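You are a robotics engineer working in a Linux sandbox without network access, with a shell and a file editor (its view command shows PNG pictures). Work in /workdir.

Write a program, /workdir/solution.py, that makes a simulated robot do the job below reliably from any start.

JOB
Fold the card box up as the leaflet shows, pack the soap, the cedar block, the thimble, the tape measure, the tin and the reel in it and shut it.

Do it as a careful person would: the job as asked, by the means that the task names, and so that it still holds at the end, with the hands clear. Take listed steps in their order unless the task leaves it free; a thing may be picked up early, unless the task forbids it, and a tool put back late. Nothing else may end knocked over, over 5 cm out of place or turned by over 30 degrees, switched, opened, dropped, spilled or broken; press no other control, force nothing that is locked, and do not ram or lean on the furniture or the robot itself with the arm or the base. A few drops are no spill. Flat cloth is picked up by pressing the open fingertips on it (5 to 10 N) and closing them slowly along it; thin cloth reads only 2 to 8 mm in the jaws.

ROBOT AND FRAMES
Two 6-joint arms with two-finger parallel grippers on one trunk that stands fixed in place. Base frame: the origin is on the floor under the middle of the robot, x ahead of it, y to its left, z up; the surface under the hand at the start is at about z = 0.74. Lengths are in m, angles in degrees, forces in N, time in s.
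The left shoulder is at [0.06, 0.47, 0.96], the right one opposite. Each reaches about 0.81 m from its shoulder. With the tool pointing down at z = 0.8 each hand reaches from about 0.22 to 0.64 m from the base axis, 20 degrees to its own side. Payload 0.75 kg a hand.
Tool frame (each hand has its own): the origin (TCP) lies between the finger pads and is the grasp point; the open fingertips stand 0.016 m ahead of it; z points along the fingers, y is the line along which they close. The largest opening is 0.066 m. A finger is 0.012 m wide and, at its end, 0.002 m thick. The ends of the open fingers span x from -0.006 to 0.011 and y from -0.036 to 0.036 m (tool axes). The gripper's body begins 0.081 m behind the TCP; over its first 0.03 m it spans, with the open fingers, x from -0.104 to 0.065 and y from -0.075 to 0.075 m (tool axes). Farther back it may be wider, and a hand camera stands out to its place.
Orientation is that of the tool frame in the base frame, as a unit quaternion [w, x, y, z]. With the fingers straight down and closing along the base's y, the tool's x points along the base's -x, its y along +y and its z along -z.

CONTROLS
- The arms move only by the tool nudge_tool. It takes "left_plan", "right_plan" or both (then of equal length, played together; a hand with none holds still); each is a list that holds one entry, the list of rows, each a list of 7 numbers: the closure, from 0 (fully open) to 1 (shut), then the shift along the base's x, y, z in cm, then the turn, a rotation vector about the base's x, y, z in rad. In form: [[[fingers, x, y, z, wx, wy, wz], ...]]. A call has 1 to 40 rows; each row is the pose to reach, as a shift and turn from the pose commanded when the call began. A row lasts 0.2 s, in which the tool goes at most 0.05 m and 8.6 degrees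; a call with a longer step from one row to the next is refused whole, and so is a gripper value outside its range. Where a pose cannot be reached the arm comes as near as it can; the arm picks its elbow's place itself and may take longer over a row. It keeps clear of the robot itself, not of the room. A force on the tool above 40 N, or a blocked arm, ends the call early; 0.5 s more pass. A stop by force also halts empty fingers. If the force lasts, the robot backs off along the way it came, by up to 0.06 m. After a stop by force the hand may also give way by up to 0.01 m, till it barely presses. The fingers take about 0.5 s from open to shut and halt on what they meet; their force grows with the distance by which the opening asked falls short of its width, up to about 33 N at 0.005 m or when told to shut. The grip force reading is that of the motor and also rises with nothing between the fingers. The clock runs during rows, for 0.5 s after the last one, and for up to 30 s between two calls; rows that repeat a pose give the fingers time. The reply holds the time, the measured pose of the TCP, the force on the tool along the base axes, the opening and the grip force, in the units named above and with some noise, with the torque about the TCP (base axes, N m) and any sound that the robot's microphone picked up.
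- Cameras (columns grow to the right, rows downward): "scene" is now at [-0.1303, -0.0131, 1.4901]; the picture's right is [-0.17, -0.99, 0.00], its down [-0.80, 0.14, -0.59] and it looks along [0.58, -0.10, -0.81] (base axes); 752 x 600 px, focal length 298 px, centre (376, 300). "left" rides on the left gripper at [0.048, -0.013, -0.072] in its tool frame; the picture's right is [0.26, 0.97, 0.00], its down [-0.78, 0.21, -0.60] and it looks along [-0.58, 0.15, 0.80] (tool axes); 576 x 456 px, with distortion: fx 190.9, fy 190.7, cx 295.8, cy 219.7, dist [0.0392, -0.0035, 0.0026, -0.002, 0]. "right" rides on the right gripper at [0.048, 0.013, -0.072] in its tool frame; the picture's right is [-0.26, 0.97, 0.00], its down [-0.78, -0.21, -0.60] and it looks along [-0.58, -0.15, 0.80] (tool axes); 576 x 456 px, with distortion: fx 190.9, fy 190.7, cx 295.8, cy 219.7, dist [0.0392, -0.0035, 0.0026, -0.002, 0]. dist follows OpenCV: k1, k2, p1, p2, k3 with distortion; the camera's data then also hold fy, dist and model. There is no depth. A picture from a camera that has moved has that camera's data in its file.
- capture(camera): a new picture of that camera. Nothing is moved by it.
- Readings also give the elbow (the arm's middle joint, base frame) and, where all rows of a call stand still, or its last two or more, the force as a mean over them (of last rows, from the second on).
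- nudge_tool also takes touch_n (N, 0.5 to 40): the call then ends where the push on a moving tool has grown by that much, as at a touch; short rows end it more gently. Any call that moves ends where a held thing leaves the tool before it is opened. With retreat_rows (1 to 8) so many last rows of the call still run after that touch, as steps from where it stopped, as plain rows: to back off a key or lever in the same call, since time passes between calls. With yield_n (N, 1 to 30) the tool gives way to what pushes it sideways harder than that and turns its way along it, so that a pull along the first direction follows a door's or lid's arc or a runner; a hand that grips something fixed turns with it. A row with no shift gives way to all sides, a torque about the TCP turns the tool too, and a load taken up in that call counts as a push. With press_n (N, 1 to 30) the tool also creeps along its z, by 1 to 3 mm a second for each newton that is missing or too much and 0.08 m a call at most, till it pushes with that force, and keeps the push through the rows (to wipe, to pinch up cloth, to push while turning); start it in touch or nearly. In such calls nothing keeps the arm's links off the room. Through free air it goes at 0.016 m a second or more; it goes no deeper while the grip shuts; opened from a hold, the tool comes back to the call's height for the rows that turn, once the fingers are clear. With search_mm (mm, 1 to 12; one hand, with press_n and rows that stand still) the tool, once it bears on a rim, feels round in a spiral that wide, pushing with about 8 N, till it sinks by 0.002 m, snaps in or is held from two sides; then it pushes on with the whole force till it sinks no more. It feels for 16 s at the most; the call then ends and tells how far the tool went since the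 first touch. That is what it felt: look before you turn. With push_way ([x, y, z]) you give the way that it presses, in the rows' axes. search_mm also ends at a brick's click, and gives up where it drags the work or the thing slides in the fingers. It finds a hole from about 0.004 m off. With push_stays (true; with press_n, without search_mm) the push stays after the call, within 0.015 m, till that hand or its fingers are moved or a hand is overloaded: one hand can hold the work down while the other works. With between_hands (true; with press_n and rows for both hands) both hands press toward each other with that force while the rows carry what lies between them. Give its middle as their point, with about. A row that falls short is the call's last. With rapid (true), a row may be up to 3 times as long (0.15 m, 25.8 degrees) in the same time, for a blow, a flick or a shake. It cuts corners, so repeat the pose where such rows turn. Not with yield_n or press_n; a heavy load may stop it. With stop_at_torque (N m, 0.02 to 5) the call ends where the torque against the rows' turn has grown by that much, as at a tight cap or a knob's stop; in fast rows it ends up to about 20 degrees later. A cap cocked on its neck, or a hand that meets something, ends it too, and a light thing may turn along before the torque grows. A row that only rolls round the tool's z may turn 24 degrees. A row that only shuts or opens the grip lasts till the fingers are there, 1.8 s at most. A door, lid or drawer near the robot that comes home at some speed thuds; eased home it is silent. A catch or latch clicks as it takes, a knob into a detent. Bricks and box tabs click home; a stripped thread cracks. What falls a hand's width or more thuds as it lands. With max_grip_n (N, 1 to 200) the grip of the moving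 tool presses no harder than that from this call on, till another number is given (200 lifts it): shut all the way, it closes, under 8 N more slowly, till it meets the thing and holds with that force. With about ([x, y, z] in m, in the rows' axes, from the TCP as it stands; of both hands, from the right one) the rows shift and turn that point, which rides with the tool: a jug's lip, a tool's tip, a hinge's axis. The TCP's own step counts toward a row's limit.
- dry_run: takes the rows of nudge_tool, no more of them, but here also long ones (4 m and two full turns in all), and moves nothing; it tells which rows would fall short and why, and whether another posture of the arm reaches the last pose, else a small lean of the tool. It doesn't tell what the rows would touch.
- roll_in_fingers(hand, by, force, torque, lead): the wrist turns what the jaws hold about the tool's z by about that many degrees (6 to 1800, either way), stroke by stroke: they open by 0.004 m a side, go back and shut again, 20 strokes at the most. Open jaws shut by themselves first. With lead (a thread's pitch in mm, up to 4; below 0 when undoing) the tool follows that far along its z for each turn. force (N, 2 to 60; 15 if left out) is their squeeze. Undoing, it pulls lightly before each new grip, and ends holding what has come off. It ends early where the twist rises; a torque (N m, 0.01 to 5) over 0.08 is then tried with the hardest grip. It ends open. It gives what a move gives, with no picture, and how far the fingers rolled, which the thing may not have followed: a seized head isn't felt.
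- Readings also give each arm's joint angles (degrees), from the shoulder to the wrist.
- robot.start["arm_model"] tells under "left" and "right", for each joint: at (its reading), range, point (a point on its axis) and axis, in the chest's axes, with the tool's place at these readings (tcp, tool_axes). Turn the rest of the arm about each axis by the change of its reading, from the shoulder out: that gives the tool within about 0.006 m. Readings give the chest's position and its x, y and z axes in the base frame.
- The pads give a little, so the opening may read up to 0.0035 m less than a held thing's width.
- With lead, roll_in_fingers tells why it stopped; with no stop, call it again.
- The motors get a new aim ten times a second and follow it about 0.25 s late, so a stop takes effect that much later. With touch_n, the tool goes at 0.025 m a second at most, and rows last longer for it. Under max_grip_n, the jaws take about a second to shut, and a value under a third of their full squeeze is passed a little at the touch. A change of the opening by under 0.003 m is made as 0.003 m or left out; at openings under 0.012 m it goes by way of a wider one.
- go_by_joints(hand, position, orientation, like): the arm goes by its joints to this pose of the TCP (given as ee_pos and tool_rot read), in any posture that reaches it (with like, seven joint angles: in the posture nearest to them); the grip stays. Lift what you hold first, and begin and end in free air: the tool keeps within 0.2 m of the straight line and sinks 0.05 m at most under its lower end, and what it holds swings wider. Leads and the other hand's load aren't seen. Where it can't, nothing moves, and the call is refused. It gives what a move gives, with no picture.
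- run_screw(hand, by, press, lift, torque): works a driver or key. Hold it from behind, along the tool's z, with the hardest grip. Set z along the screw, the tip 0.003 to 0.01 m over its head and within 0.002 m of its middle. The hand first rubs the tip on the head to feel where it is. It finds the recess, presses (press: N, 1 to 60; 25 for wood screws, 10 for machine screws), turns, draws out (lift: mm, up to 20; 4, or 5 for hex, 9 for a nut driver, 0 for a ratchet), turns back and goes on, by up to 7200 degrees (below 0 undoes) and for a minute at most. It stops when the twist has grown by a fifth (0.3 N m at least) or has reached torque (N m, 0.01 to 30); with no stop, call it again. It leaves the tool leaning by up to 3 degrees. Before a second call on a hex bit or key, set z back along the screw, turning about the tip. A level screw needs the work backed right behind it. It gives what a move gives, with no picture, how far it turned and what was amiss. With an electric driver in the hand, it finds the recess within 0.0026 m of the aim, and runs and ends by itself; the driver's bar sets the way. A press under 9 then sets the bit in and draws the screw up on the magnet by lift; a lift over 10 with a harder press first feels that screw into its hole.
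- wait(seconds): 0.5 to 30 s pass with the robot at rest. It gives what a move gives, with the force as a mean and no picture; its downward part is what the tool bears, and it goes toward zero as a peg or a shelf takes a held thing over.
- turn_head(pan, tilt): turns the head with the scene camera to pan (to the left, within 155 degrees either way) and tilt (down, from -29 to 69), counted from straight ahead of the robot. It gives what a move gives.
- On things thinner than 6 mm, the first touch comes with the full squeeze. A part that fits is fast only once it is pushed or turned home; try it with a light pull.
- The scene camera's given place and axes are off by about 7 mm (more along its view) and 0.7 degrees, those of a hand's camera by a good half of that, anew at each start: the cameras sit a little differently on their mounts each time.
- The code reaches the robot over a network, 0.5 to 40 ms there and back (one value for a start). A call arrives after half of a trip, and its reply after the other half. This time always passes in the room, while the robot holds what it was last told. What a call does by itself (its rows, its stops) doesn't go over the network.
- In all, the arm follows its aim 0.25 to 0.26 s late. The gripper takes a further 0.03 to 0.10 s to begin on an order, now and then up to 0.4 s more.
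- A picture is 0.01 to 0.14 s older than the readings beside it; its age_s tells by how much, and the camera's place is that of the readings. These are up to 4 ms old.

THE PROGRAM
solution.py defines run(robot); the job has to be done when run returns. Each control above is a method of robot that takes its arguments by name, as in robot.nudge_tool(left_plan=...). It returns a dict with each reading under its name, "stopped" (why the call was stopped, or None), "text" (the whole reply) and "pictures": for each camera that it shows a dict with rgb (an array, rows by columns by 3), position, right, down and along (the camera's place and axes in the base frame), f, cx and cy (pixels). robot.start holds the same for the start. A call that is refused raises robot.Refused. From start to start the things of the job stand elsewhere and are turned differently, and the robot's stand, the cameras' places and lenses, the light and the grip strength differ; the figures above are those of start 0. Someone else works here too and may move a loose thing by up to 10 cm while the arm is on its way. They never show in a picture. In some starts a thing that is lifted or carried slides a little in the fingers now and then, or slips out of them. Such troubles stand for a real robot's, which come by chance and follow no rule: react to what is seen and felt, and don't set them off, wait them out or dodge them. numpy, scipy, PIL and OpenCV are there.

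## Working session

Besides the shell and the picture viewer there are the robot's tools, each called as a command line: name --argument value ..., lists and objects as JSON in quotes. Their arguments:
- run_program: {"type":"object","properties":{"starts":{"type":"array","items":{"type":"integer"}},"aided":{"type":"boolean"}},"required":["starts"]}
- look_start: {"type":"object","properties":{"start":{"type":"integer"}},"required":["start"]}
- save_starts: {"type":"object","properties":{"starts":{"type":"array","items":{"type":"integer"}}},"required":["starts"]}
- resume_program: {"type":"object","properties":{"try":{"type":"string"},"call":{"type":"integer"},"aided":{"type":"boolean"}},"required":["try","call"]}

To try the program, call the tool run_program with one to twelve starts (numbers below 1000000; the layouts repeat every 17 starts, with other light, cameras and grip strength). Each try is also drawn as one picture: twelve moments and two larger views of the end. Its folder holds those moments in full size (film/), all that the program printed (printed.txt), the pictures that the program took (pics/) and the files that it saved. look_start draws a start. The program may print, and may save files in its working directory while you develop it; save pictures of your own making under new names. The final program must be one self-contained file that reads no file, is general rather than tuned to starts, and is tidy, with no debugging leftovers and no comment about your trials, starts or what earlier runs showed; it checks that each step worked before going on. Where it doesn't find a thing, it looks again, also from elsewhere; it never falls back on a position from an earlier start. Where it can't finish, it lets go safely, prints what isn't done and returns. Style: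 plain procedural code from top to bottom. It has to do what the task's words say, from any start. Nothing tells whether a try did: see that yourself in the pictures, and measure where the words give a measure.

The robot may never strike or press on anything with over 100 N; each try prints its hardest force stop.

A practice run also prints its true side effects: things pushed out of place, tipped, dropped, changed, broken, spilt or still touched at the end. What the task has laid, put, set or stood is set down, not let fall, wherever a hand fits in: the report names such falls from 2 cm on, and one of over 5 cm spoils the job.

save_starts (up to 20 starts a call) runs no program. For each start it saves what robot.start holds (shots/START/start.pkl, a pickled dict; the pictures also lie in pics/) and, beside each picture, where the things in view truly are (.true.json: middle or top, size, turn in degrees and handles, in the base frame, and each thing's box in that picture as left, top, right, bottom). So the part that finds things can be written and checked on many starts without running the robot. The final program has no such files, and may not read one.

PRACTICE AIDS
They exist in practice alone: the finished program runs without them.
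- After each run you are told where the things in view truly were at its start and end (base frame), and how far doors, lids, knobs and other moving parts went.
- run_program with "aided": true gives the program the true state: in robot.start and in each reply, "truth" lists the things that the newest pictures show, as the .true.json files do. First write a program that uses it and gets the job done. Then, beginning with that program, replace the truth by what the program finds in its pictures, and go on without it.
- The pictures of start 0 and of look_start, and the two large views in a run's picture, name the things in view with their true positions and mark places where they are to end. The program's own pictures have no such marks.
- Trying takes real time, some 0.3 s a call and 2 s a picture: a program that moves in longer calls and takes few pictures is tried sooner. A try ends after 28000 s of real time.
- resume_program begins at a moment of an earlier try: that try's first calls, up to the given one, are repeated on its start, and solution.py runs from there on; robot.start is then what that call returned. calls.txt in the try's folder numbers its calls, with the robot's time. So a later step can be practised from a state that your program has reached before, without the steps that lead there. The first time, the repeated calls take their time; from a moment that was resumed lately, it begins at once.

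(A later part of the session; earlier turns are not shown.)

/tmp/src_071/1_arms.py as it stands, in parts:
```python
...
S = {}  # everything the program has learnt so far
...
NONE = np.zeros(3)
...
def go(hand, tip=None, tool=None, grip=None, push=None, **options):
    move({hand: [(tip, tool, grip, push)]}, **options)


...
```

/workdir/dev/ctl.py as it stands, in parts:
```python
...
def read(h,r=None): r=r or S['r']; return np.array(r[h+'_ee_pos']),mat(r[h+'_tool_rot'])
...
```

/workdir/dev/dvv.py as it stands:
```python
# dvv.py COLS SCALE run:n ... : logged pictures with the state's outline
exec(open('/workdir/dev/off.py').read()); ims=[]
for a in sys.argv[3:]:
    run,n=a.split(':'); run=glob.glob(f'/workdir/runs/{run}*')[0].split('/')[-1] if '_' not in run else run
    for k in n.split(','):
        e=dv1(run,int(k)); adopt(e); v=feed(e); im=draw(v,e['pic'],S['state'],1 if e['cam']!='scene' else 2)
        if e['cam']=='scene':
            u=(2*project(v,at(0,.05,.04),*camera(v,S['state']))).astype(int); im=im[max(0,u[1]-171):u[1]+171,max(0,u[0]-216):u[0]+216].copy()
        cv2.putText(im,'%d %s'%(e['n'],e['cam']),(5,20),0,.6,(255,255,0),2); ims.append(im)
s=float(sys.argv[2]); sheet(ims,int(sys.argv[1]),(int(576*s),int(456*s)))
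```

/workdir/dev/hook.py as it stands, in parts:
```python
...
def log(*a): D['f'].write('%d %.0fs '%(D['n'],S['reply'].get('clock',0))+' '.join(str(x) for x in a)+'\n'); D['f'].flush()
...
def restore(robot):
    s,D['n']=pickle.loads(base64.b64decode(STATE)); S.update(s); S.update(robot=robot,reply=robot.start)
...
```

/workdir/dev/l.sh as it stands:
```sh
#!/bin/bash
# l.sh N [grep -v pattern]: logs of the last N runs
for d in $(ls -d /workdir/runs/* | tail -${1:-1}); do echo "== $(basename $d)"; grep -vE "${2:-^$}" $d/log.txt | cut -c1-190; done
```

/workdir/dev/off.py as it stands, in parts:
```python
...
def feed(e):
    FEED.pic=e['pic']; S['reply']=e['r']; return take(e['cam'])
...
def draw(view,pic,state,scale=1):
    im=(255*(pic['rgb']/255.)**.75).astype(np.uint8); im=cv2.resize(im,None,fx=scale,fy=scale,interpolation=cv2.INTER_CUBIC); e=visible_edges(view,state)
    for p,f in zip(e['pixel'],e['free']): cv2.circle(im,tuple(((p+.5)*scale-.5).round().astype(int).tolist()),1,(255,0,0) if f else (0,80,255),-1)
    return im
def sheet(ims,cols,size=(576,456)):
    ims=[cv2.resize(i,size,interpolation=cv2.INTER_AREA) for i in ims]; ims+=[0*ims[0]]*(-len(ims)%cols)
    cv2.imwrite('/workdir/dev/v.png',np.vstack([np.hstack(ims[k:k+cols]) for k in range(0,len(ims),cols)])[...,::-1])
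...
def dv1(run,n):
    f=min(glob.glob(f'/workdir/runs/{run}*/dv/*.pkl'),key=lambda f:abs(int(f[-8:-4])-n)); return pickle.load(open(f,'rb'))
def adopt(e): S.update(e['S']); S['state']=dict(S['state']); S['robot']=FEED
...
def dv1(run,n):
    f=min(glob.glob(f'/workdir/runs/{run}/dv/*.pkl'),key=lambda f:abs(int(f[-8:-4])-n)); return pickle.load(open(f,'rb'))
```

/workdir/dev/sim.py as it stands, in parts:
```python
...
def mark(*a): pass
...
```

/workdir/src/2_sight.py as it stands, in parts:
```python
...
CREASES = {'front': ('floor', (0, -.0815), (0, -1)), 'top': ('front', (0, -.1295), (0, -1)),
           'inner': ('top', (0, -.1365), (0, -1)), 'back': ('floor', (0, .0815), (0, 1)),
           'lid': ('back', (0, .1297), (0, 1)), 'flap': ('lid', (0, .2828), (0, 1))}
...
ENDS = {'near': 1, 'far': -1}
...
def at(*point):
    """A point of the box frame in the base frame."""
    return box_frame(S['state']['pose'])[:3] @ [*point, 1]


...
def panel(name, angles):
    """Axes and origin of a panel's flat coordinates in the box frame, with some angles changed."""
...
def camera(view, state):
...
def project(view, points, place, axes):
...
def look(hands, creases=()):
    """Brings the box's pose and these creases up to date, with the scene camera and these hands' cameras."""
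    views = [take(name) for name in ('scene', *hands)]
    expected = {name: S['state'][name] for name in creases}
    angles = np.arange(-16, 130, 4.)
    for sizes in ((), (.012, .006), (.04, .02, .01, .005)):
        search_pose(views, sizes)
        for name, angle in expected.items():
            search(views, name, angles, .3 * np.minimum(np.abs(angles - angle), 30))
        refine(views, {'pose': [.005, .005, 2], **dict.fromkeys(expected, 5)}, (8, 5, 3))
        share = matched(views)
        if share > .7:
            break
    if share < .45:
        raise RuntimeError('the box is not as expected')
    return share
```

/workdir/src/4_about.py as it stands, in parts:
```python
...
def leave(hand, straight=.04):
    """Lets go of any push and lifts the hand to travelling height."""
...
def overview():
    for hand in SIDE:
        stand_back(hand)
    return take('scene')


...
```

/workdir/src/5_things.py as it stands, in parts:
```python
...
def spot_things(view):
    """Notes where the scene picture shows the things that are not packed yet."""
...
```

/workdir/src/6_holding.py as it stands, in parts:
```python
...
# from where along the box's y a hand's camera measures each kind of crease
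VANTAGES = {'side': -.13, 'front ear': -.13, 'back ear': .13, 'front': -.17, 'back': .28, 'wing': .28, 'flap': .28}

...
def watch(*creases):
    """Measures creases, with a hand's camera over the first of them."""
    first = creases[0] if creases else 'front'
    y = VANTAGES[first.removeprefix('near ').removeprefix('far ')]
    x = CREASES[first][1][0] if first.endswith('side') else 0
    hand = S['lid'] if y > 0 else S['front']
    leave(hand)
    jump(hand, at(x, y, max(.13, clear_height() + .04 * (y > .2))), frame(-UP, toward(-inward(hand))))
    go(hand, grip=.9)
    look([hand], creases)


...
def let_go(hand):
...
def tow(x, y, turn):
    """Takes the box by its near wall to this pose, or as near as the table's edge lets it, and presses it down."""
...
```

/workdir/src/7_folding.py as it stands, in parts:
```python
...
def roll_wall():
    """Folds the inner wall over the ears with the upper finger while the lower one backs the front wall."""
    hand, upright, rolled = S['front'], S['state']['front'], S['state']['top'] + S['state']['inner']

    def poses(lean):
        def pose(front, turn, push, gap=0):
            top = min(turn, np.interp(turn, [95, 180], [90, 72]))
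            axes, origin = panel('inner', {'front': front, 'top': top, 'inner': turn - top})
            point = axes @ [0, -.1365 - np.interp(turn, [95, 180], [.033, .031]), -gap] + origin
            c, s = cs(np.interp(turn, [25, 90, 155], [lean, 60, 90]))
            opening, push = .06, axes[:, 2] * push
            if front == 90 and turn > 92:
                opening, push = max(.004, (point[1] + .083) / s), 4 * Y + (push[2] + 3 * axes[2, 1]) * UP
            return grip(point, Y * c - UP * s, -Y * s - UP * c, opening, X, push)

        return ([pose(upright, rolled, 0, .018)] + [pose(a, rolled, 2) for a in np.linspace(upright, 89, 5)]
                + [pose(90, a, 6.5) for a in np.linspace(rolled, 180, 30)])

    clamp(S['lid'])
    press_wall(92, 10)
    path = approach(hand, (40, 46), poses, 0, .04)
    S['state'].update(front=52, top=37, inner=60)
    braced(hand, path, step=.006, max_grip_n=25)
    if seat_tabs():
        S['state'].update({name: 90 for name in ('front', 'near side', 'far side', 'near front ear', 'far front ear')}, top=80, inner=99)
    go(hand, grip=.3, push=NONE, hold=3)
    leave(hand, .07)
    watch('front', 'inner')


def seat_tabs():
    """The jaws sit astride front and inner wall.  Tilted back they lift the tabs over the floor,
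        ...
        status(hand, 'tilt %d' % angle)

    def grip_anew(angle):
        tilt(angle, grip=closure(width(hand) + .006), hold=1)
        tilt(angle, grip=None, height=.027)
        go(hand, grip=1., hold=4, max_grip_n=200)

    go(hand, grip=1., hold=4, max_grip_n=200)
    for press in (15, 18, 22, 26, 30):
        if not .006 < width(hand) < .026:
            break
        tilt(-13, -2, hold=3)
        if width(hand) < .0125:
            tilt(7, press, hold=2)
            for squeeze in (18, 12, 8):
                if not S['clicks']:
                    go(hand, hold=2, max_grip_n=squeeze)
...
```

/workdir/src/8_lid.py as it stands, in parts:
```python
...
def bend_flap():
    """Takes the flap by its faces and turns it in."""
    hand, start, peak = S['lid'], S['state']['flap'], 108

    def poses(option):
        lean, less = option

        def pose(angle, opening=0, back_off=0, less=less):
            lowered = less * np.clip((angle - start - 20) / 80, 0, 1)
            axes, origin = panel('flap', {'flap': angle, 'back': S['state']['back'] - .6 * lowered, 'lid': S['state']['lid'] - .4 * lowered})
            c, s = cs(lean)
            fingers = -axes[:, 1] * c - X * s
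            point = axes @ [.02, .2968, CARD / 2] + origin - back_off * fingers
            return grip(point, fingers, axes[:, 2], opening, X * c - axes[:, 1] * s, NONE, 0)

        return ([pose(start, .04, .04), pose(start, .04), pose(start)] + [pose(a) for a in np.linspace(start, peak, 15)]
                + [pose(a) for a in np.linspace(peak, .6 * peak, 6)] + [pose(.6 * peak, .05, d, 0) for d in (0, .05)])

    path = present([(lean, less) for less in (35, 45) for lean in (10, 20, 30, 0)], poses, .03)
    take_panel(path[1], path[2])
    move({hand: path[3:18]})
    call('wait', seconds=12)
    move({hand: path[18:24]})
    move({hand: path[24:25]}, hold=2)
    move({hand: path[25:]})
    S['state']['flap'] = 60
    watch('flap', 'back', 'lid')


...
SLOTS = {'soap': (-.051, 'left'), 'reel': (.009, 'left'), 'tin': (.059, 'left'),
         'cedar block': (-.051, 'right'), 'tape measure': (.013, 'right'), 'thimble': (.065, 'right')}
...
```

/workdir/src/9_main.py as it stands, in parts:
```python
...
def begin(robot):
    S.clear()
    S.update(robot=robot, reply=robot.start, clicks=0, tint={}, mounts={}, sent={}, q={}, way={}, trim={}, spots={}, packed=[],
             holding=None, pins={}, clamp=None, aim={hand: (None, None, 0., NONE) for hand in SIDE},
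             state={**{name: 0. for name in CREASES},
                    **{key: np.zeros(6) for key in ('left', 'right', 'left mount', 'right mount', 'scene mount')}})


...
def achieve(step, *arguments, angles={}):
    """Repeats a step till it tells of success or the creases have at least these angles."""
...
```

resume_program --try "072_start0" --call 396 --aided true

```text
start 0: the program ran to its end; ended at 1090 s after 271 calls; force stops 0; side effects: none; picture: runs/075_start0/film.png
truly, at the start (base frame, m): card box middle [0.425, 0.047, 0.741], turned 144.0 degrees; soap middle [0.531, 0.334, 0.75], turned 32.0 degrees; card box inside top [0.424, 0.046, 0.743], turned 144.0 degrees; cedar block middle [0.473, -0.372, 0.749], turned -135.0 degrees; thimble middle [0.721, -0.424, 0.751], turned 57.0 degrees; tape measure middle [0.518, -0.258, 0.748], turned 41.0 degrees; tin middle [0.446, 0.262, 0.749], turned 106.0 degrees; reel middle [0.571, 0.256, 0.752], turned 67.0 degrees; drum head middle [0.368, -0.855, 0.749], turned -90.0 degrees; card box right side middle [0.328, 0.118, 0.741], turned to 0.0 degrees (shut 90.0, open 0.0); drum shell middle [0.565, -0.82, 0.802], turned -90.0 degrees; card box right front ear middle [0.392, 0.205, 0.741], turned to -0.0 degrees (shut 90.0, open 0.0); card box right back ear middle [0.266, 0.034, 0.741], turned to 0.0 degrees (shut 90.0, open 0.0); card box front wall middle [0.488, 0.132, 0.741], turned to -0.0 degrees (shut 90.0, open 0.0); card box wall top middle [0.504, 0.154, 0.741], turned to -0.0 degrees (shut 90.0, open 0.0); card box inner wall middle [0.52, 0.176, 0.741], turned to -0.0 degrees (shut 90.0, open 0.0)
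truly, at the end (base frame, m): card box middle [0.421, 0.001, 0.741], turned 167.0 degrees; soap middle [0.531, 0.405, 0.75], turned -180.0 degrees; card box inside top [0.421, -0.001, 0.743], turned 167.0 degrees; cedar block middle [0.473, -0.372, 0.749], turned -135.0 degrees; thimble middle [0.721, -0.424, 0.751], turned 57.0 degrees; tape measure middle [0.569, -0.397, 0.748], turned 41.0 degrees; tin middle [0.367, 0.404, 0.749], turned 106.0 degrees; reel middle [0.445, 0.405, 0.752], turned 102.0 degrees; card box lid flap middle [0.359, -0.267, 0.778], turned to 103.4 degrees (shut 90.0, open 0.0); card box lid middle [0.375, -0.199, 0.751], turned to 5.9 degrees (shut 90.0, open 0.0); card box left lid wing middle [0.462, -0.22, 0.769], turned to 98.3 degrees (shut 90.0, open 0.0); card box right lid wing middle [0.287, -0.18, 0.769], turned to 95.6 degrees (shut 90.0, open 0.0); card box back wall middle [0.397, -0.102, 0.742], turned to 0.7 degrees (shut 90.0, open 0.0); card box left back ear middle [0.471, -0.092, 0.766], turned to 86.7 degrees (shut 90.0, open 0.0); card box right back ear middle [0.335, -0.061, 0.766], turned to 87.5 degrees (shut 90.0, open 0.0); card box left side middle [0.516, -0.021, 0.766], turned to 88.7 degrees (shut 90.0, open 0.0)
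truly, parts that move: card box right side turns from 90 (shut) to 0 (open) degrees: 0 at the start, 0 to 91.7 on the way, 89.4 at the end; card box right front ear turns from 90 (shut) to 0 (open) degrees: -0 at the start, -0 to 91.4 on the way, 89.6 at the end; card box right back ear turns from 90 (shut) to 0 (open) degrees: 0 at the start, 0 to 90 on the way, 87.5 at the end; card box front wall turns from 90 (shut) to 0 (open) degrees: -0 at the start, -0 to 90.6 on the way, 89.5 at the end; card box wall top turns from 90 (shut) to 0 (open) degrees: -0 at the start, -0 to 97.2 on the way, 79.8 at the end; card box inner wall turns from 90 (shut) to 0 (open) degrees: -0 at the start, -0 to 120 on the way, 99.2 at the end; card box back wall turns from 90 (shut) to 0 (open) degrees: 0 at the start, -1.5 to 44.3 on the way, 0.7 at the end; card box left front ear turns from 90 (shut) to 0 (open) degrees: 87.6 at the start, 87.6 to 93.1 on the way, 89.6 at the end
```

```bash
cd /workdir; dev/l.sh 1
```

```text
== 075_start0
397 654s    chose roll_wall 40
401 658s look l 0.87 0.417 0.017 -0.9 err -6 -2 0.1 | 
403 668s    ! stopped in row 40 (left hand): the held thing left the tool; the commanded pose is now the measured one
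409 675s    tilt -13 front 89 top 93 inner 67 l tip [ -0.3 -70.   30.6] err [-0.4 -1.1  1.7] F [-1. -1.  0.] w 0.0146
411 678s    tilt 3 front 89 top 91 inner 53 l tip [ -0.9 -68.2  35.1] err [-0.6  1.9  4.5] F [ 2. -3.  2.] w 0.0208
413 679s    tilt 3 front 90 top 91 inner 52 l tip [ -1.8 -66.6  34.1] err [-0.9  1.6  7.1] F [ 5. -6.  8.] w 0.0213
416 683s    tilt -13 front 89 top 76 inner 93 l tip [ -3.2 -70.3  35.5] err [-0.2 -2.2  2. ] F [ 1. -2. -0.] w 0.0114
418 685s    tilt 7 front 90 top 73 inner 96 l tip [ -3.1 -69.8  33.8] err [ 0.1  0.5 -1.7] F [ 2. -5. 16.] w 0.0125
420 686s    squeeze 18 front 90 top 73 inner 97 l tip [ -3.1 -69.9  33.8] err [ 0.1  0.4 -1.7] F [ 2. -3. 15.] w 0.0127
422 687s    squeeze 12 front 90 top 73 inner 97 l tip [ -3.1 -69.8  33.8] err [ 0.1  0.6 -1.7] F [ 0. -2. 15.] w 0.013
424 688s    squeeze 8 front 90 top 73 inner 97 l tip [ -3.1 -69.8  33.6] err [ 0.1  0.6 -1.9] F [-0. -1. 13.] w 0.0133
426 691s    tilt 3 front 88 top 75 inner 79 l tip [ -1.5 -68.1  32.6] err [ 1.7  1.7 -1. ] F [-2.  4.  1.] w 0.0198
428 692s    tilt 3 front 89 top 76 inner 78 l tip [ -1.6 -67.3  32. ] err [-0.2  0.8  5. ] F [ 2. -2.  5.] w 0.0195
431 696s    tilt -13 front 90 top 57 inner 120 l tip [ -2.3 -69.9  33. ] err [-0.  -1.5  1.4] F [-2.  1.  2.] w 0.0104
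432 698s    ! heard: click, click
433 698s    tilt 7 front 90 top 80 inner 101 l tip [ -1.9 -72.   30.8] err [ 0.4 -2.1 -2.2] F [ 1. -5. 18.] w 0.0091
439 705s look l 0.87 0.419 0.012 -2.4 err -6 -2 -0.4 | front 88(90) inner -15(100)
439 705s MARK rolled
443 714s    chose clamp 35
447 717s look l 0.94 0.420 0.012 -2.2 err -5 -2 -0.2 | inner -15(100)
454 723s look l 0.84 0.410 0.085 0.1 err -5 -3 0.1 | inner -15(100)
455 724s    chose raise_lid 45
459 728s look r 0.91 0.410 0.087 0.1 err -4 -3 0.1 | inner -15(100)
471 763s look r 0.68 0.408 0.089 0.4 err -7 -3 -0.6 | inner -15(100) back 42(44) lid 16?
471 763s MARK lid
472 765s    chose bend_wing (10, 5)
476 768s look r 0.92 0.409 0.088 0.7 err -5 -5 -0.3 tilt 1 | inner -15(100)
479 772s    panel taken r tip [120.6 179.1 134.6] err [-0.1 -1.2  0.7] F [2. 1. 1.] w 0.0018
490 802s look r 0.82 0.409 0.091 0.4 err -6 -4 -0.6 | inner -15(100) back 42(43) lid 10? flap -7(-14) nW 90(88)
491 804s    chose squeeze_wing 31
495 808s look r 0.90 0.410 0.094 0.3 err -4 -1 0.3 | inner -15(100) flap -7(-14)
504 820s    ! stopped in row 16 (right hand): the held thing left the tool; the commanded pose is now the measured one
505 820s    ! stopped (right hand): the held thing left the tool; the commanded pose is now the measured one
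506 833s    squeezed r tip [ 69.  182.9 123.5] err [-0.8 -0.5  1.3] F [ 1. -0.  0.] w 0.0073
512 841s look r 0.89 0.413 0.095 1.2 err -6 -4 0.2 | inner -15(100) back 39(38) lid 10? flap -7(-14) nW 108?
519 848s look l 0.87 0.423 0.013 -18.8 err -5 -3 0.2 tilt 1 | inner -15(100) flap -7(-14)
521 850s    chose bend_wing (10, 15)
525 852s look r 0.96 0.424 0.013 -19.1 err -5 -2 -0.1 | inner -15(100) flap -7(-14)
528 856s    panel taken r tip [-120.7  197.5  120.6] err [0.  0.  0.4] F [2. 2. 1.] w 0.0018
539 886s look r 0.92 0.423 0.013 -18.8 err -7 -1 -0.8 | inner -15(100) back 41(43) lid 12? flap -13(-15) fW 80?
540 888s    chose squeeze_wing 28
544 893s look r 0.91 0.425 0.013 -18.5 err -5 -0 0.5 | inner -15(100) fW 80(88)
547 900s    ! stopped in row 16 (right hand): the held thing left the tool; the commanded pose is now the measured one
549 913s    squeezed r tip [-70.7 183.1 123. ] err [-0.9 -0.2  1.1] F [-2.  1.  2.] w 0.0068
555 922s look r 0.91 0.421 0.012 -19.9 err -7 -0 0.1 tilt 1 | inner -15(100) back 42(43) lid 13? fW 99?
555 922s MARK wings
556 924s    chose bend_flap (0, 35)
560 927s look r 0.92 0.420 0.011 -20.4 err -5 0 0.6 tilt 1 | inner -15(100)
564 931s    panel taken r tip [ 19.5 213.3 169.4] err [-0.5 -1.8  0.6] F [0. 1. 1.] w 0.0018
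574 958s look r 0.76 0.419 0.013 -21.5 err -5 2 -0.5 | inner -15(100) back 21(26) lid 22? flap 9(61)
575 959s    chose bend_flap (30, 35)
579 963s look r 0.76 0.420 0.014 -23.3 err -4 1 -1.3 | inner -15(100) flap 9(61) nW 108(96)
583 967s    panel taken r tip [ 13.1 248.1 135.1] err [-6.9  1.3  0.6] F [-1.  6.  4.] w 0.0018
593 994s look r 0.71 0.424 0.019 -23.3 err -4 4 -1.3 | inner -15(100) back 3(11) lid 32? flap 5(65)
600 1000s look l 0.77 0.425 0.013 -20.6 err -4 0 -1.6 tilt 1 | inner -15(100) back 3(11) flap 5(65)
602 1002s    chose bend_flap (0, 35)
606 1006s look r 0.61 0.424 0.005 -22.0 err -8 -11 -1.0 | inner -15(100) lid 32(12) flap 5(65)
610 1011s    panel taken r tip [ 20.4 266.5  99.6] err [ 0.4  0.7 -1.2] F [1. 2. 2.] w 0.0034
611 1015s    ! stopped in row 18 (right hand): the held thing left the tool; the commanded pose is now the measured one
621 1037s look r 0.63 0.422 0.011 -22.5 err -2 5 -0.5 tilt 1 | inner -15(100) back -23(-2) lid 49? flap 2(104)
628 1045s look l 0.67 0.420 0.006 -12.0 err -3 0 0.0 tilt 1 | inner -15(100) back -23(-1) flap 2(104)
630 1047s    chose bend_flap (0, 35)
634 1051s look r 0.48 0.412 -0.020 -13.0 err -8 -20 0.0 tilt 1 | inner -15(100) lid 49(5) flap 2(104)
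634 1051s PRINT bend_flap: the box has moved
645 1064s look r 0.75 0.414 -0.006 -13.1 err -6 -6 -0.1 | back -23(0) lid 49(5) flap 13(103) nW 108(96)
646 1066s    chose clamp 35
650 1070s look l 0.68 0.415 -0.002 -13.0 err -5 -2 0.0 | inner -15(100) back -23(0)
653 1075s    chose bend_flap (0, 35)
657 1078s look r 0.54 0.411 -0.018 -13.6 err -8 -18 -0.6 | inner -15(100) lid 49(5) flap 13(103) nW 108(96)
657 1078s PRINT bend_flap: the box has moved
667 1090s look r 0.75 0.415 -0.004 -13.3 err -6 -5 -0.3 | back -23(1) lid 49(6) flap 15(103) nW 108(96)
667 1090s angles={'flap':45}); achieve(squeeze_flap,angles={'flap':82}); mark('flap')
                   ~~~~~~~^^^^^^^^^^^^^^^^^^^^^^^^^^^^^^
  File "solution.py", line 1690, in achieve
    raise RuntimeError(' '.join([step.__name__, *arguments]) + ' did not succeed')
RuntimeError: bend_flap did not succeed
```

```bash
cd /workdir; cat dev/off.py; ls runs/075_start0/dv | tr '\n' ' '; python3 dev/dvv.py 3 0.9 075:470,471,554,555,573,574
```

```text
# offline helpers: load the sources, feed logged pictures
import sys,glob,pickle,time,json,numpy as np
np.set_printoptions(precision=3,suppress=True,linewidth=200)
for f in sorted(glob.glob('/workdir/src/[1-9]_*.py')): exec(compile(open(f).read(),f,'exec'))
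class Feed:
    class Refused(Exception): pass
    def capture(s,camera): return dict(text='',pictures={camera:s.pic})
FEED=Feed()
def fresh():
    S.clear(); S.update(robot=FEED,clicks=0,tint={},mounts={},spots={},front='left',edge=.24,leaflet=.68,state={**{n:0. for n in CREASES},**{k:np.zeros(6) for k in('left','right','left mount','right mount','scene mount')},'pose':np.array([.4,0,0.])})
def feed(e):
    FEED.pic=e['pic']; S['reply']=e['r']; return take(e['cam'])
TN={'front':'front wall','top':'wall top','inner':'inner wall','back':'back wall','lid':'lid','flap':'lid flap'}
def tname(n):
    if n in TN: return 'card box '+TN[n]
    near='right' if S['front']=='left' else 'left'
    return 'card box '+n.replace('near',near).replace('far',OTHER[near]).replace('wing','lid wing')
def truestate(T,st):
    st=dict(st); b=T['card box']; m=SIDE[S['front']]
    st['pose']=np.array([b['centre'][0],m*b['centre'][1],m*((b['yaw']+(0 if m>0 else 180))%360-180)])
    for n in CREASES:
        if tname(n) in T: st[n]=T[tname(n)]['now']
    return st
def draw(view,pic,state,scale=1):
    im=(255*(pic['rgb']/255.)**.75).astype(np.uint8); im=cv2.resize(im,None,fx=scale,fy=scale,interpolation=cv2.INTER_CUBIC); e=visible_edges(view,state)
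    for p,f in zip(e['pixel'],e['free']): cv2.circle(im,tuple(((p+.5)*scale-.5).round().astype(int).tolist()),1,(255,0,0) if f else (0,80,255),-1)
    return im
def sheet(ims,cols,size=(576,456)):
    ims=[cv2.resize(i,size,interpolation=cv2.INTER_AREA) for i in ims]; ims+=[0*ims[0]]*(-len(ims)%cols)
    cv2.imwrite('/workdir/dev/v.png',np.vstack([np.hstack(ims[k:k+cols]) for k in range(0,len(ims),cols)])[...,::-1])
def load(run): return pickle.load(open(glob.glob(f'/workdir/runs/{run}*/log.pkl')[0],'rb'))
def dv(run): return [pickle.load(open(f,'rb')) for f in sorted(glob.glob(f'/workdir/runs/{run}*/dv/*.pkl'))]
def dv1(run,n):
    f=min(glob.glob(f'/workdir/runs/{run}*/dv/*.pkl'),key=lambda f:abs(int(f[-8:-4])-n)); return pickle.load(open(f,'rb'))
def adopt(e): S.update(e['S']); S['state']=dict(S['state']); S['robot']=FEED
def dv(run): return [pickle.load(open(f,'rb')) for f in sorted(glob.glob(f'/workdir/runs/{run}/dv/*.pkl'))]
def dv1(run,n):
    f=min(glob.glob(f'/workdir/runs/{run}/dv/*.pkl'),key=lambda f:abs(int(f[-8:-4])-n)); return pickle.load(open(f,'rb'))
0400.pkl 0401.pkl 0409.pkl 0411.pkl 0413.pkl 0416.pkl 0418.pkl 0420.pkl 0422.pkl 0424.pkl 0426.pkl 0428.pkl 0431.pkl 0433.pkl 0438.pkl 0439.pkl 0446.pkl 0447.pkl 0453.pkl 0454.pkl 0458.pkl 0459.pkl 0470.pkl 0471.pkl 0475.pkl 0476.pkl 0489.pkl 0490.pkl 0494.pkl 0495.pkl 0511.pkl 0512.pkl 0518.pkl 0519.pkl 0524.pkl 0525.pkl 0538.pkl 0539.pkl 0543.pkl 0544.pkl 0554.pkl 0555.pkl 0559.pkl 0560.pkl 0573.pkl 0574.pkl 0578.pkl 0579.pkl 0592.pkl 0593.pkl 0599.pkl 0600.pkl 0605.pkl 0606.pkl 0620.pkl 0621.pkl 0627.pkl 0628.pkl 0633.pkl 0634.pkl 0644.pkl 0645.pkl 0649.pkl 0650.pkl 0656.pkl 0657.pkl 0666.pkl 0667.pkl 
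```

View /workdir/dev/v.png

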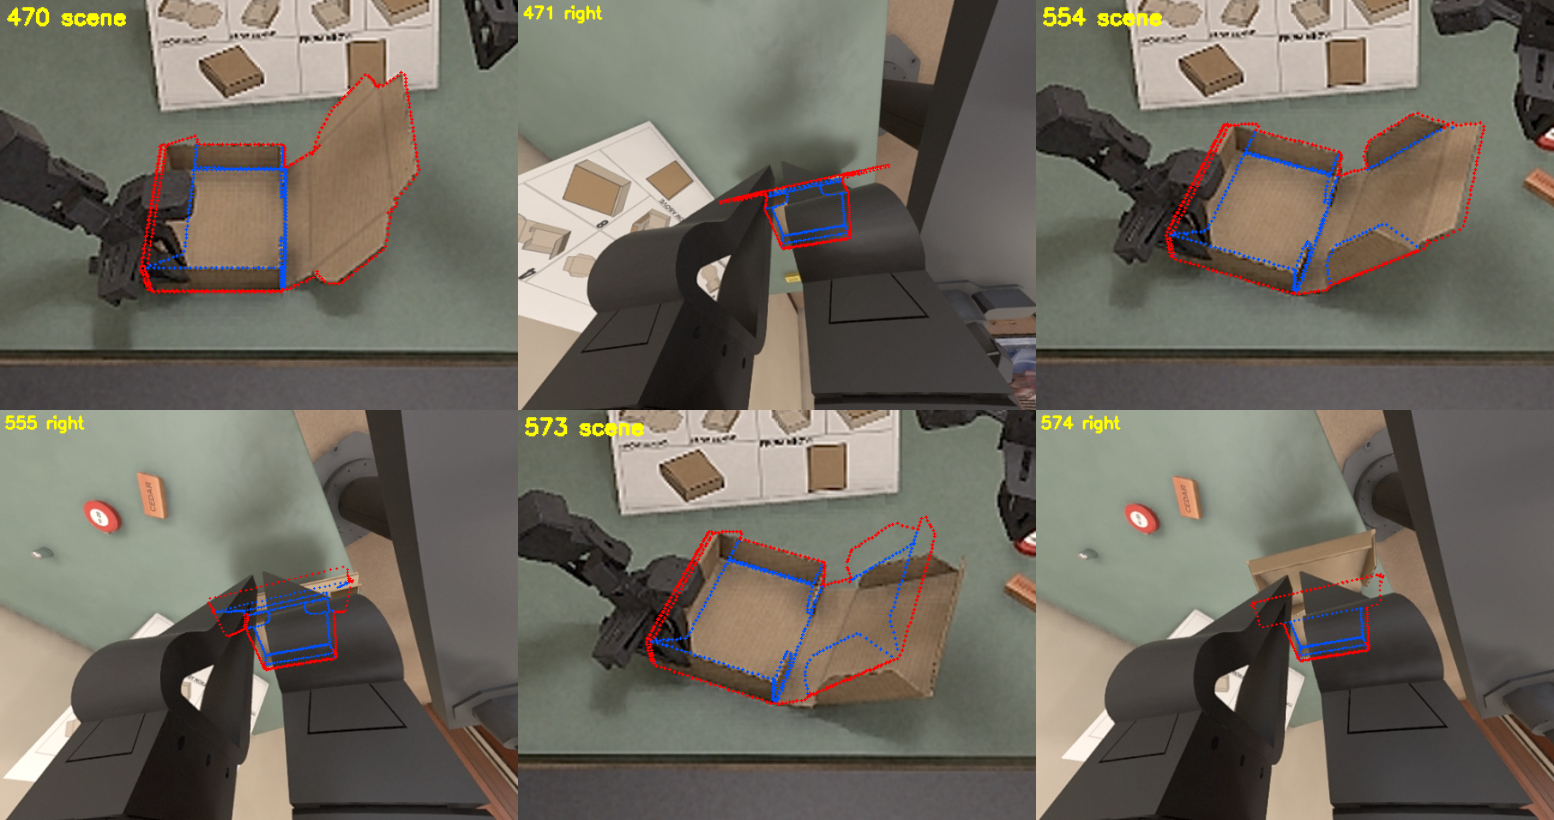

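```bash
cd /workdir; python3 - <<'E'
def sub(f,a,b):
    s=open(f).read(); assert s.count(a)==1,(f,a,s.count(a)); open(f,'w').write(s.replace(a,b))
sub('src/6_holding.py',"'back': .28, 'wing': .28, 'flap': .28}","'back': .17, 'wing': .17, 'flap': .17}")
sub('src/6_holding.py',"(y > .2)","(y > .15)")
sub('src/2_sight.py',"expected = {name: S['state'][name] for name in creases}","expected = {name: S['state'][name] for name in CREASES if name in creases}")
sub('src/2_sight.py',"for name, angle in expected.items():\n","for name, angle in list(expected.items()) * min(2, len(expected)):\n")
sub('src/7_folding.py',"""    if seat_tabs():
        S['state'].update({name: 90 for name in ('front', 'near side', 'far side', 'near front ear', 'far front ear')}, top=80, inner=99)
    go(hand, grip=.3, push=NONE, hold=3)
    leave(hand, .07)
    watch('front', 'inner')
""","""    latched = {**dict.fromkeys(('front', 'near side', 'far side', 'near front ear', 'far front ear'), 89.5), 'top': 80, 'inner': 99}
    if seat_tabs():
        S['state'].update(latched)
    go(hand, grip=.3, push=NONE, hold=3)
    leave(hand, .07)
    watch('front', 'inner')
    if S['state']['front'] > 80:
        S['state'].update(latched)
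""")
sub('src/7_folding.py',"(15, 18, 22, 26, 30)","(15, 16, 18, 22, 26, 30)")
sub('src/8_lid.py',"""        lean, less = option

        def pose(angle, opening=0, back_off=0, less=less):
            lowered = less * np.clip((angle - start - 20) / 80, 0, 1)
            axes, origin = panel('flap', {'flap': angle, 'back': S['state']['back'] - .6 * lowered, 'lid': S['state']['lid'] - .4 * lowered})
""","""        lean, low = option

        def pose(angle, opening=0, back_off=0, less=max(0, back + lid - low)):
            lowered = less * np.clip((angle - start - 20) / 80, 0, 1)
            axes, origin = panel('flap', {'flap': angle, 'back': back - .6 * lowered, 'lid': lid - .4 * lowered})
""")
sub('src/8_lid.py',"""    hand, start, peak = S['lid'], S['state']['flap'], 108
""","""    hand, peak = S['lid'], 108
    back, lid, start = (S['state'][name] for name in ('back', 'lid', 'flap'))
""")
sub('src/8_lid.py',"[(lean, less) for less in (35, 45) for lean in (10, 20, 30, 0)]","[(lean, low) for low in (20, 10) for lean in (10, 20, 30, 0)]")
sub('src/8_lid.py',"S['state']['flap'] = 60\n","S['state'].update(flap=60, back=min(back, 26))\n")
E
python3 dev/rs.py 075_start0 wings
cat > dev/jobs.py <<'E'
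def job():
    for e in ENDS: achieve(fold_side,e,angles={e+' side':69}); mark(e)
    for n in('near back ear','far back ear','near front ear','far front ear'): achieve(fold_ear,n,angles={n:70})
    mark('ears'); achieve(fold_front,angles={'front':35}); mark('front')
    achieve(roll_wall,angles={'front':80,'inner':60}); mark('rolled'); job2()
def job2():
    achieve(raise_lid,angles={'back':30}); mark('lid')
    for e in ENDS: achieve(bend_wing,e+' wing',angles={e+' wing':70}); achieve(squeeze_wing,e+' wing',angles={e+' wing':92})
    mark('wings'); job3()
def job3():
    achieve(bend_flap,angles={'flap':45}); achieve(squeeze_flap,angles={'flap':82}); mark('flap'); job4()
def job4():
    tow(.40,0,0); let_go(S['front']); spot_things(overview()); mark('towed')
    for n in SLOTS: achieve(pack,n)
    overview(); mark('packed'); job5()
def job5():
    achieve(shut_lid,angles={'lid':84,'back':83}); overview()
E
cat > dev/e.py <<'E'
def run(robot):
    begin(robot); restore(robot); S['state'].update(top=80,inner=99)
    try:
        watch('near wing','far wing','back','lid','flap'); job3()
    except Exception: log(traceback.format_exc()[-300:])
E
dev/mk.sh st.py jobs.py e.py; cat src/5_things.py
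```

```text
075_start0 555 ['rolled', 'lid', 'wings']
# ---------------------------------------------------------------- moving the things

def spot_things(view):
    """Notes where the scene picture shows the things that are not packed yet."""
    for name in THINGS:
        spot = None if name in S['packed'] else locate(name, view)
        if spot is not None:
            S['spots'][name] = spot
        else:
            S['spots'].pop(name, None)


def seek(name):
    """Finds a thing with the scene camera, or else with the hands' cameras."""
    spot_things(overview())
    for hand, s in SIDE.items():
        for x, y in ((.40, .36), (.52, .36), (.48, .12), (.27, .30)):
            if name not in S['spots']:
                leave(hand)
                jump(hand, np.array([x, s * y, TABLE + clear_height() + .03]), frame(np.array([.3, -s * .2, -1]), -X))
                spot = locate(name, take(hand), np.array([x + .07, s * y]))
                if spot is not None:
                    S['spots'][name] = spot
        stand_back(hand)
    if name not in S['spots']:
        raise RuntimeError(f'the {name} was not found')


def room(name, point):
    """How far a point of the table is from the other things."""
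    return min([np.linalg.norm(spot[:2] - point[:2]) - .55 * THINGS[other][0]
                for other, spot in S['spots'].items() if other != name], default=1)


def grasps(name, spot):
    """Ways to take a thing, the best first: tool axes, the width taken and the jaws' direction in degrees."""
    length, breadth, _, is_round, _ = THINGS[name]
    ways = [(breadth, a) for a in range(0, 180, 15)] if is_round else [(breadth, spot[2] + 90), (length, spot[2])]
    found = []
    for span, angle in ways:
        jaws = np.array([*cs(angle), 0])
        gap = min(room(name, spot + s * jaws * min(OPEN, span + .026) / 2) for s in (1, -1))
        for tilt in (0, 10, -10, 20, -20, 30, -30, 38, -38, 45, -45, 52, -52):
            fingers = np.cross(jaws, UP) * cs(tilt)[1] - UP * cs(tilt)[0]
            cost = abs(tilt) + abs(angle - 90) / 30 + 50 * (span > breadth) + 6000 * max(0, .018 - gap)
            found += [(cost, frame(fingers, s * np.cross(jaws, fingers)), span, angle) for s in (1, -1)]
    return [way[1:] for way in sorted(found, key=lambda way: way[0])]


def parking_places(name, hand):
    """Free places beside the working area, the nearest first."""
    ends = S['ends'][0] + .045, S['ends'][1] - .045
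    places = [np.array([x, y, TABLE]) for x in np.arange(max(.29, S['edge'] + .05), .63, .015)
              for y in SIDE[hand] * np.array([.40, .425, .45, .48]) if ends[0] < y < ends[1]]
    return sorted((p for p in places if room(name, p) > .055), key=lambda p: np.linalg.norm(p[:2] - S['spots'][name][:2]))


def route(start, end):
    """Points from over start to over end, as low as the box lets a thing and the hand pass."""
    rim = np.einsum('nij,nj->ni', placements(S['state'])[RIM_PANEL, :3], RIM_POINT)
    points = np.linspace(start, end, 12)
    relief = np.interp(np.abs(rim[:, 1] - points[:, 1:2]), [.06, .08, .13, .2], [0, .07, .07, .3])
    points[:, 2] = np.maximum(TABLE + .03, (rim[:, 2] + .015 - relief).max(1))
    return points


def carrying_path(name, tool, turn, points, place):
    """Poses from over the thing down to it, along the points and down to its place."""
    low = (.004 if name == 'tape measure' else .006) * UP + .005 * abs(tool[2, 0]) * UP + .004 * tool[:, 2] * [1, 1, 0]
    start, turns = np.array([*points[0, :2], TABLE]) + low, [rot(t * turn * UP) for t in np.linspace(0, 1, len(points))]
    across = [(point + turned @ low, turned @ tool) for point, turned in zip(points, turns)]
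    return [(start - .07 * tool[:, 2], tool), (start, tool)] + across + [(place + turns[-1] @ low, across[-1][1])]


def plan_carry(name, hand, places, line, fits=None):
    """A path to one of the places, where the thing lies along line (degrees), with the width taken and
    the arm's posture, or None.  If fits is given, it has to approve of the hand's axes at the place."""
    spot = np.array([*S['spots'][name][:2], TABLE])
    routes = [route(spot, place) for place in places]
    for tool, span, angle in grasps(name, S['spots'][name]):
        lengthwise = span > THINGS[name][1]
        if (fits and lengthwise) or posture(hand, carrying_path(name, tool, 0, spot[None] + .03 * UP, spot)) is None:
            continue
        aligned = wrap(2 * np.radians(line + 90 * (not lengthwise) - angle)) / 2
        for turn in [aligned, aligned - np.pi * np.sign(aligned)] + ([] if fits else [0, .6, -.6, 1.2, -1.2]):
            if fits and not fits(rot(turn * UP) @ tool):
                continue
            for points, place in zip(routes, places):
                path = carrying_path(name, tool, turn, points, place)
                near = posture(hand, way_up(hand, path[0], .02)[::-1] + path + way_up(hand, path[-1], .06))
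                if near is not None:
                    return path, span, near
    return None


def pick(name, hand, planner):
    """Takes a thing where the hand's camera last saw it and brings it over its place; returns the tip's place there."""
    plan = planner()
    for attempt in range(4):
        if plan is None:
            return None
        expected, (path, span, near) = S['spots'].pop(name), plan
        arrive(hand, (*path[0], closure(span + .026)), near, .02)
        spot = locate(name, take(hand), expected)
        if spot is None:
            raise RuntimeError(f'the {name} is not where it was seen')
        S['spots'][name], shift = spot, (spot - expected) * [1, 1, 0]
        if attempt and np.linalg.norm(shift) < .005:
            path = [(tip + shift * (i < 3), tool) for i, (tip, tool) in enumerate(path)]
            break
        plan = planner()
        if plan and np.linalg.norm(shift) < .02 and np.abs(plan[2] - near).max() < .5:
            path, span, _ = plan
            break
    else:
        raise RuntimeError(f'the {name} is not seen twice at one place')
    move({hand: [path[0], (path[1][0] - .02 * path[1][1][:, 2],)]}, step=.015)
    settle(hand)
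    go(hand, path[1][0], step=.008)
    go(hand, grip=1., hold=2, max_grip_n=10)
    del S['spots'][name]
    if not -.007 < width(hand) - span < .008:
        raise RuntimeError(f'the {name} is not in the fingers')
    S['holding'] = hand
    move({hand: path[2:-1]}, loaded=True)
    return path[-1][0]


def put(name, hand, tip):
    """Sets down what the hand holds."""
    move({hand: [(np.array([*tip[:2], S['aim'][hand][0][2]]),), (tip + .024 * UP,)]}, step=.012, loaded=True)
    settle(hand)
    if width(hand) < THINGS[name][1] - .008:
        raise RuntimeError(f'the {name} has slipped out')
    go(hand, tip, push=-1.5 * UP, step=.004, hold=1)
    status(hand, 'put ' + name)
    go(hand, grip=closure(width(hand) + .011), push=NONE, hold=2)
    S['holding'] = None
    leave(hand, .06)


def nearest_hand(name):
    return 'left' if S['spots'][name][1] > 0 else 'right'


def set_aside(name):
    if name not in S['spots']:
        seek(name)
    hand = nearest_hand(name)
    tip = pick(name, hand, lambda: plan_carry(name, hand, parking_places(name, hand)[:30:2], 0))
    if tip is None:
        raise RuntimeError(f'the {name} is out of reach')
    put(name, hand, tip)
    S['spots'][name] = np.array([*tip[:2], 0])


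def clear_table():
    """Sets aside what stands where the box is to be folded; tells whether there was nothing left to move."""
    spot_things(overview())
    for name in THINGS:
        if name not in S['spots']:
            seek(name)
    in_the_way = [name for name, (x, y, _) in S['spots'].items() if abs(y) < .365 and x < max(.67, S['edge'] + .38)]
    for name in in_the_way:
        set_aside(name)
    return not in_the_way
```

resume_program --try "075_start0" --call 555 --aided true

```text
start 0: the program ran to its end; ended at 1085 s after 102 calls; force stops 0; side effects: none; picture: runs/076_start0/film.png
truly, at the start (base frame, m): card box middle [0.425, 0.047, 0.741], turned 144.0 degrees; soap middle [0.531, 0.334, 0.75], turned 32.0 degrees; card box inside top [0.424, 0.046, 0.743], turned 144.0 degrees; cedar block middle [0.473, -0.372, 0.749], turned -135.0 degrees; thimble middle [0.721, -0.424, 0.751], turned 57.0 degrees; tape measure middle [0.518, -0.258, 0.748], turned 41.0 degrees; tin middle [0.446, 0.262, 0.749], turned 106.0 degrees; reel middle [0.571, 0.256, 0.752], turned 67.0 degrees; drum head middle [0.368, -0.855, 0.749], turned -90.0 degrees; card box right side middle [0.328, 0.118, 0.741], turned to 0.0 degrees (shut 90.0, open 0.0); drum shell middle [0.565, -0.82, 0.802], turned -90.0 degrees; card box right front ear middle [0.392, 0.205, 0.741], turned to -0.0 degrees (shut 90.0, open 0.0); card box right back ear middle [0.266, 0.034, 0.741], turned to 0.0 degrees (shut 90.0, open 0.0); card box front wall middle [0.488, 0.132, 0.741], turned to -0.0 degrees (shut 90.0, open 0.0); card box wall top middle [0.504, 0.154, 0.741], turned to -0.0 degrees (shut 90.0, open 0.0); card box inner wall middle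 [0.52, 0.176, 0.741], turned to -0.0 degrees (shut 90.0, open 0.0)
truly, at the end (base frame, m): card box middle [0.309, 0.262, 0.741], turned -163.0 degrees; soap middle [0.35, 0.299, 0.753], turned 16.0 degrees; card box inside top [0.31, 0.26, 0.743], turned -163.0 degrees; cedar block middle [0.47, -0.047, 0.749], turned -2.0 degrees; thimble middle [0.721, -0.424, 0.751], turned 57.0 degrees; tape measure middle [0.569, -0.397, 0.748], turned 41.0 degrees; tin middle [0.247, 0.267, 0.752], turned 121.0 degrees; reel middle [0.291, 0.278, 0.755], turned 117.0 degrees; card box wall top middle [0.287, 0.337, 0.79], turned to 79.3 degrees (shut 90.0, open 0.0); card box front wall middle [0.286, 0.34, 0.766], turned to 89.5 degrees (shut 90.0, open 0.0); card box inner wall middle [0.288, 0.333, 0.767], turned to 99.7 degrees (shut 90.0, open 0.0); card box right front ear middle [0.222, 0.317, 0.766], turned to 89.6 degrees (shut 90.0, open 0.0); card box left side middle [0.402, 0.29, 0.766], turned to 88.7 degrees (shut 90.0, open 0.0); card box right side middle [0.217, 0.234, 0.766], turned to 89.8 degrees (shut 90.0, open 0.0); card box left back ear middle [0.4, 0.206, 0.766], turned to 86.6 degrees (shut 90.0, open 0.0)
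truly, parts that move: card box right side turns from 90 (shut) to 0 (open) degrees: 0 at the start, 0 to 91.7 on the way, 89.8 at the end; card box right front ear turns from 90 (shut) to 0 (open) degrees: -0 at the start, -0 to 91.4 on the way, 89.6 at the end; card box right back ear turns from 90 (shut) to 0 (open) degrees: 0 at the start, 0 to 87.7 on the way, 87.5 at the end; card box front wall turns from 90 (shut) to 0 (open) degrees: -0 at the start, -0 to 90.6 on the way, 89.5 at the end; card box wall top turns from 90 (shut) to 0 (open) degrees: -0 at the start, -0 to 97.2 on the way, 79.3 at the end; card box inner wall turns from 90 (shut) to 0 (open) degrees: -0 at the start, -0 to 120 on the way, 99.7 at the end; card box back wall turns from 90 (shut) to 0 (open) degrees: 0 at the start, 0 to 44.3 on the way, 4.6 at the end; card box left front ear turns from 90 (shut) to 0 (open) degrees: 87.6 at the start, 87.6 to 93.1 on the way, 89.6 at the end
```

```bash
cd /workdir; dev/l.sh 1
```

```text
== 076_start0
559 924s look r 0.97 0.421 0.009 -20.1 err -5 -2 -0.1 | back 42(44) lid 15? flap -13(-14) nW 98? fW 95?
566 932s look l 0.80 0.426 0.014 -11.5 err -4 -0 0.5 tilt 1 | 
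568 934s    chose bend_flap (10, 20)
572 937s look r 0.94 0.427 0.014 -12.0 err -6 -2 -0.0 | 
576 941s    panel taken r tip [ 18.9 210.5 170.7] err [-1.1 -1.4 -0.3] F [ 1.  1. -0.] w 0.0018
585 966s look r 0.98 0.429 0.011 -12.3 err -4 -3 -0.3 | back 23(25) lid 15(12) flap 124(61)
585 966s MARK flap
592 973s look l 0.90 0.406 -0.006 1.6 err -4 -4 1.6 tilt 1 | flap 124(61)
599 982s locate tape measure scene [   0.559   -0.398 -138.618] err [-10.5  -0.6]   
599 982s locate thimble scene [ 0.71  -0.424 88.778] err [-11.1  -0.3]   
599 982s MARK towed
602 987s locate soap left [   0.528    0.402 -179.923] err [-3.2 -3.4] 0  
608 1000s look l 0.89 0.411 -0.009 0.8 err -7 -2 -1.2 | 
611 1005s    put soap l tip [-50.3 -24.8   7.5] err [ 1.4 -1.8 -2.4] F [ 1. -1.  3.] w 0.0356
616 1012s locate reel left [   0.443    0.403 -145.577] err [-2.1 -1.8]   
622 1024s look l 0.94 0.409 -0.012 0.7 err -9 -5 -1.3 | 
626 1028s    put reel l tip [ 10.5 -24.1   5.9] err [ 1.5 -1.1 -3.1] F [-0. -0.  0.] w 0.0265
631 1035s locate tin left [  0.363   0.4   110.95 ] err [-4.2 -3.5]   
637 1046s look l 0.86 0.411 -0.012 1.2 err -7 -5 -0.8 | 
640 1051s    put tin l tip [ 59.7 -24.    7.4] err [ 0.7 -1.  -1.6] F [0. 1. 0.] w 0.0411
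646 1060s locate cedar block right [   0.465   -0.375 -135.125] err [-7.6 -2.6] 0  
652 1074s look r -1.00 0.410 0.091 -76.3 err 85 -142 -90.3 | back 23(15) flap 124(66) fBE 92(87)
652 1074s PRINT pack: the box is not as expected
657 1085s ^^^^^^^^^^^^^^^^^^^^^^^^^^^^^^^^^^^^^^^^^^^^^
  File "solution.py", line 159, in jump
    q = solve(hand, tip, tool, near)
  File "solution.py", line 132, in solve
    raise RuntimeError(f'the {hand} hand cannot reach {np.round(tip, 3)}')
RuntimeError: the left hand cannot reach [0.575 0.131 0.906]
```

```bash
cd /workdir; cat > dev/tv.py <<'E'
# tv.py COLS SCALE run:n,.. [k=v..]: pictures with state of a later picture / overrides
exec(open('/workdir/dev/off.py').read()); ims=[]
ov={a.split('=')[0].replace('_',' '):float(a.split('=')[1]) for a in sys.argv if '=' in a}
for a in [a for a in sys.argv[3:] if '=' not in a]:
    run,n=a.split(':'); run=glob.glob(f'/workdir/runs/{run}*')[0].split('/')[-1] if '_' not in run else run
    for k in n.split(','):
        e=dv1(run,int(k)); adopt(e); S['state'].update(ov); v=feed(e); im=draw(v,e['pic'],S['state'],1 if e['cam']!='scene' else 2)
        if e['cam']=='scene':
            u=(2*project(v,at(0,.05,.04),*camera(v,S['state']))).astype(int); im=im[max(0,u[1]-171):u[1]+171,max(0,u[0]-216):u[0]+216].copy()
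        cv2.putText(im,'%d %s'%(e['n'],e['cam']),(5,20),0,.6,(255,255,0),2); ims.append(im)
s=float(sys.argv[2]); sheet(ims,int(sys.argv[1]),(int(576*s),int(456*s)))
E
python3 dev/dvv.py 3 0.9 076:558,559,584,585,651,652
```

```text
(no output)
```

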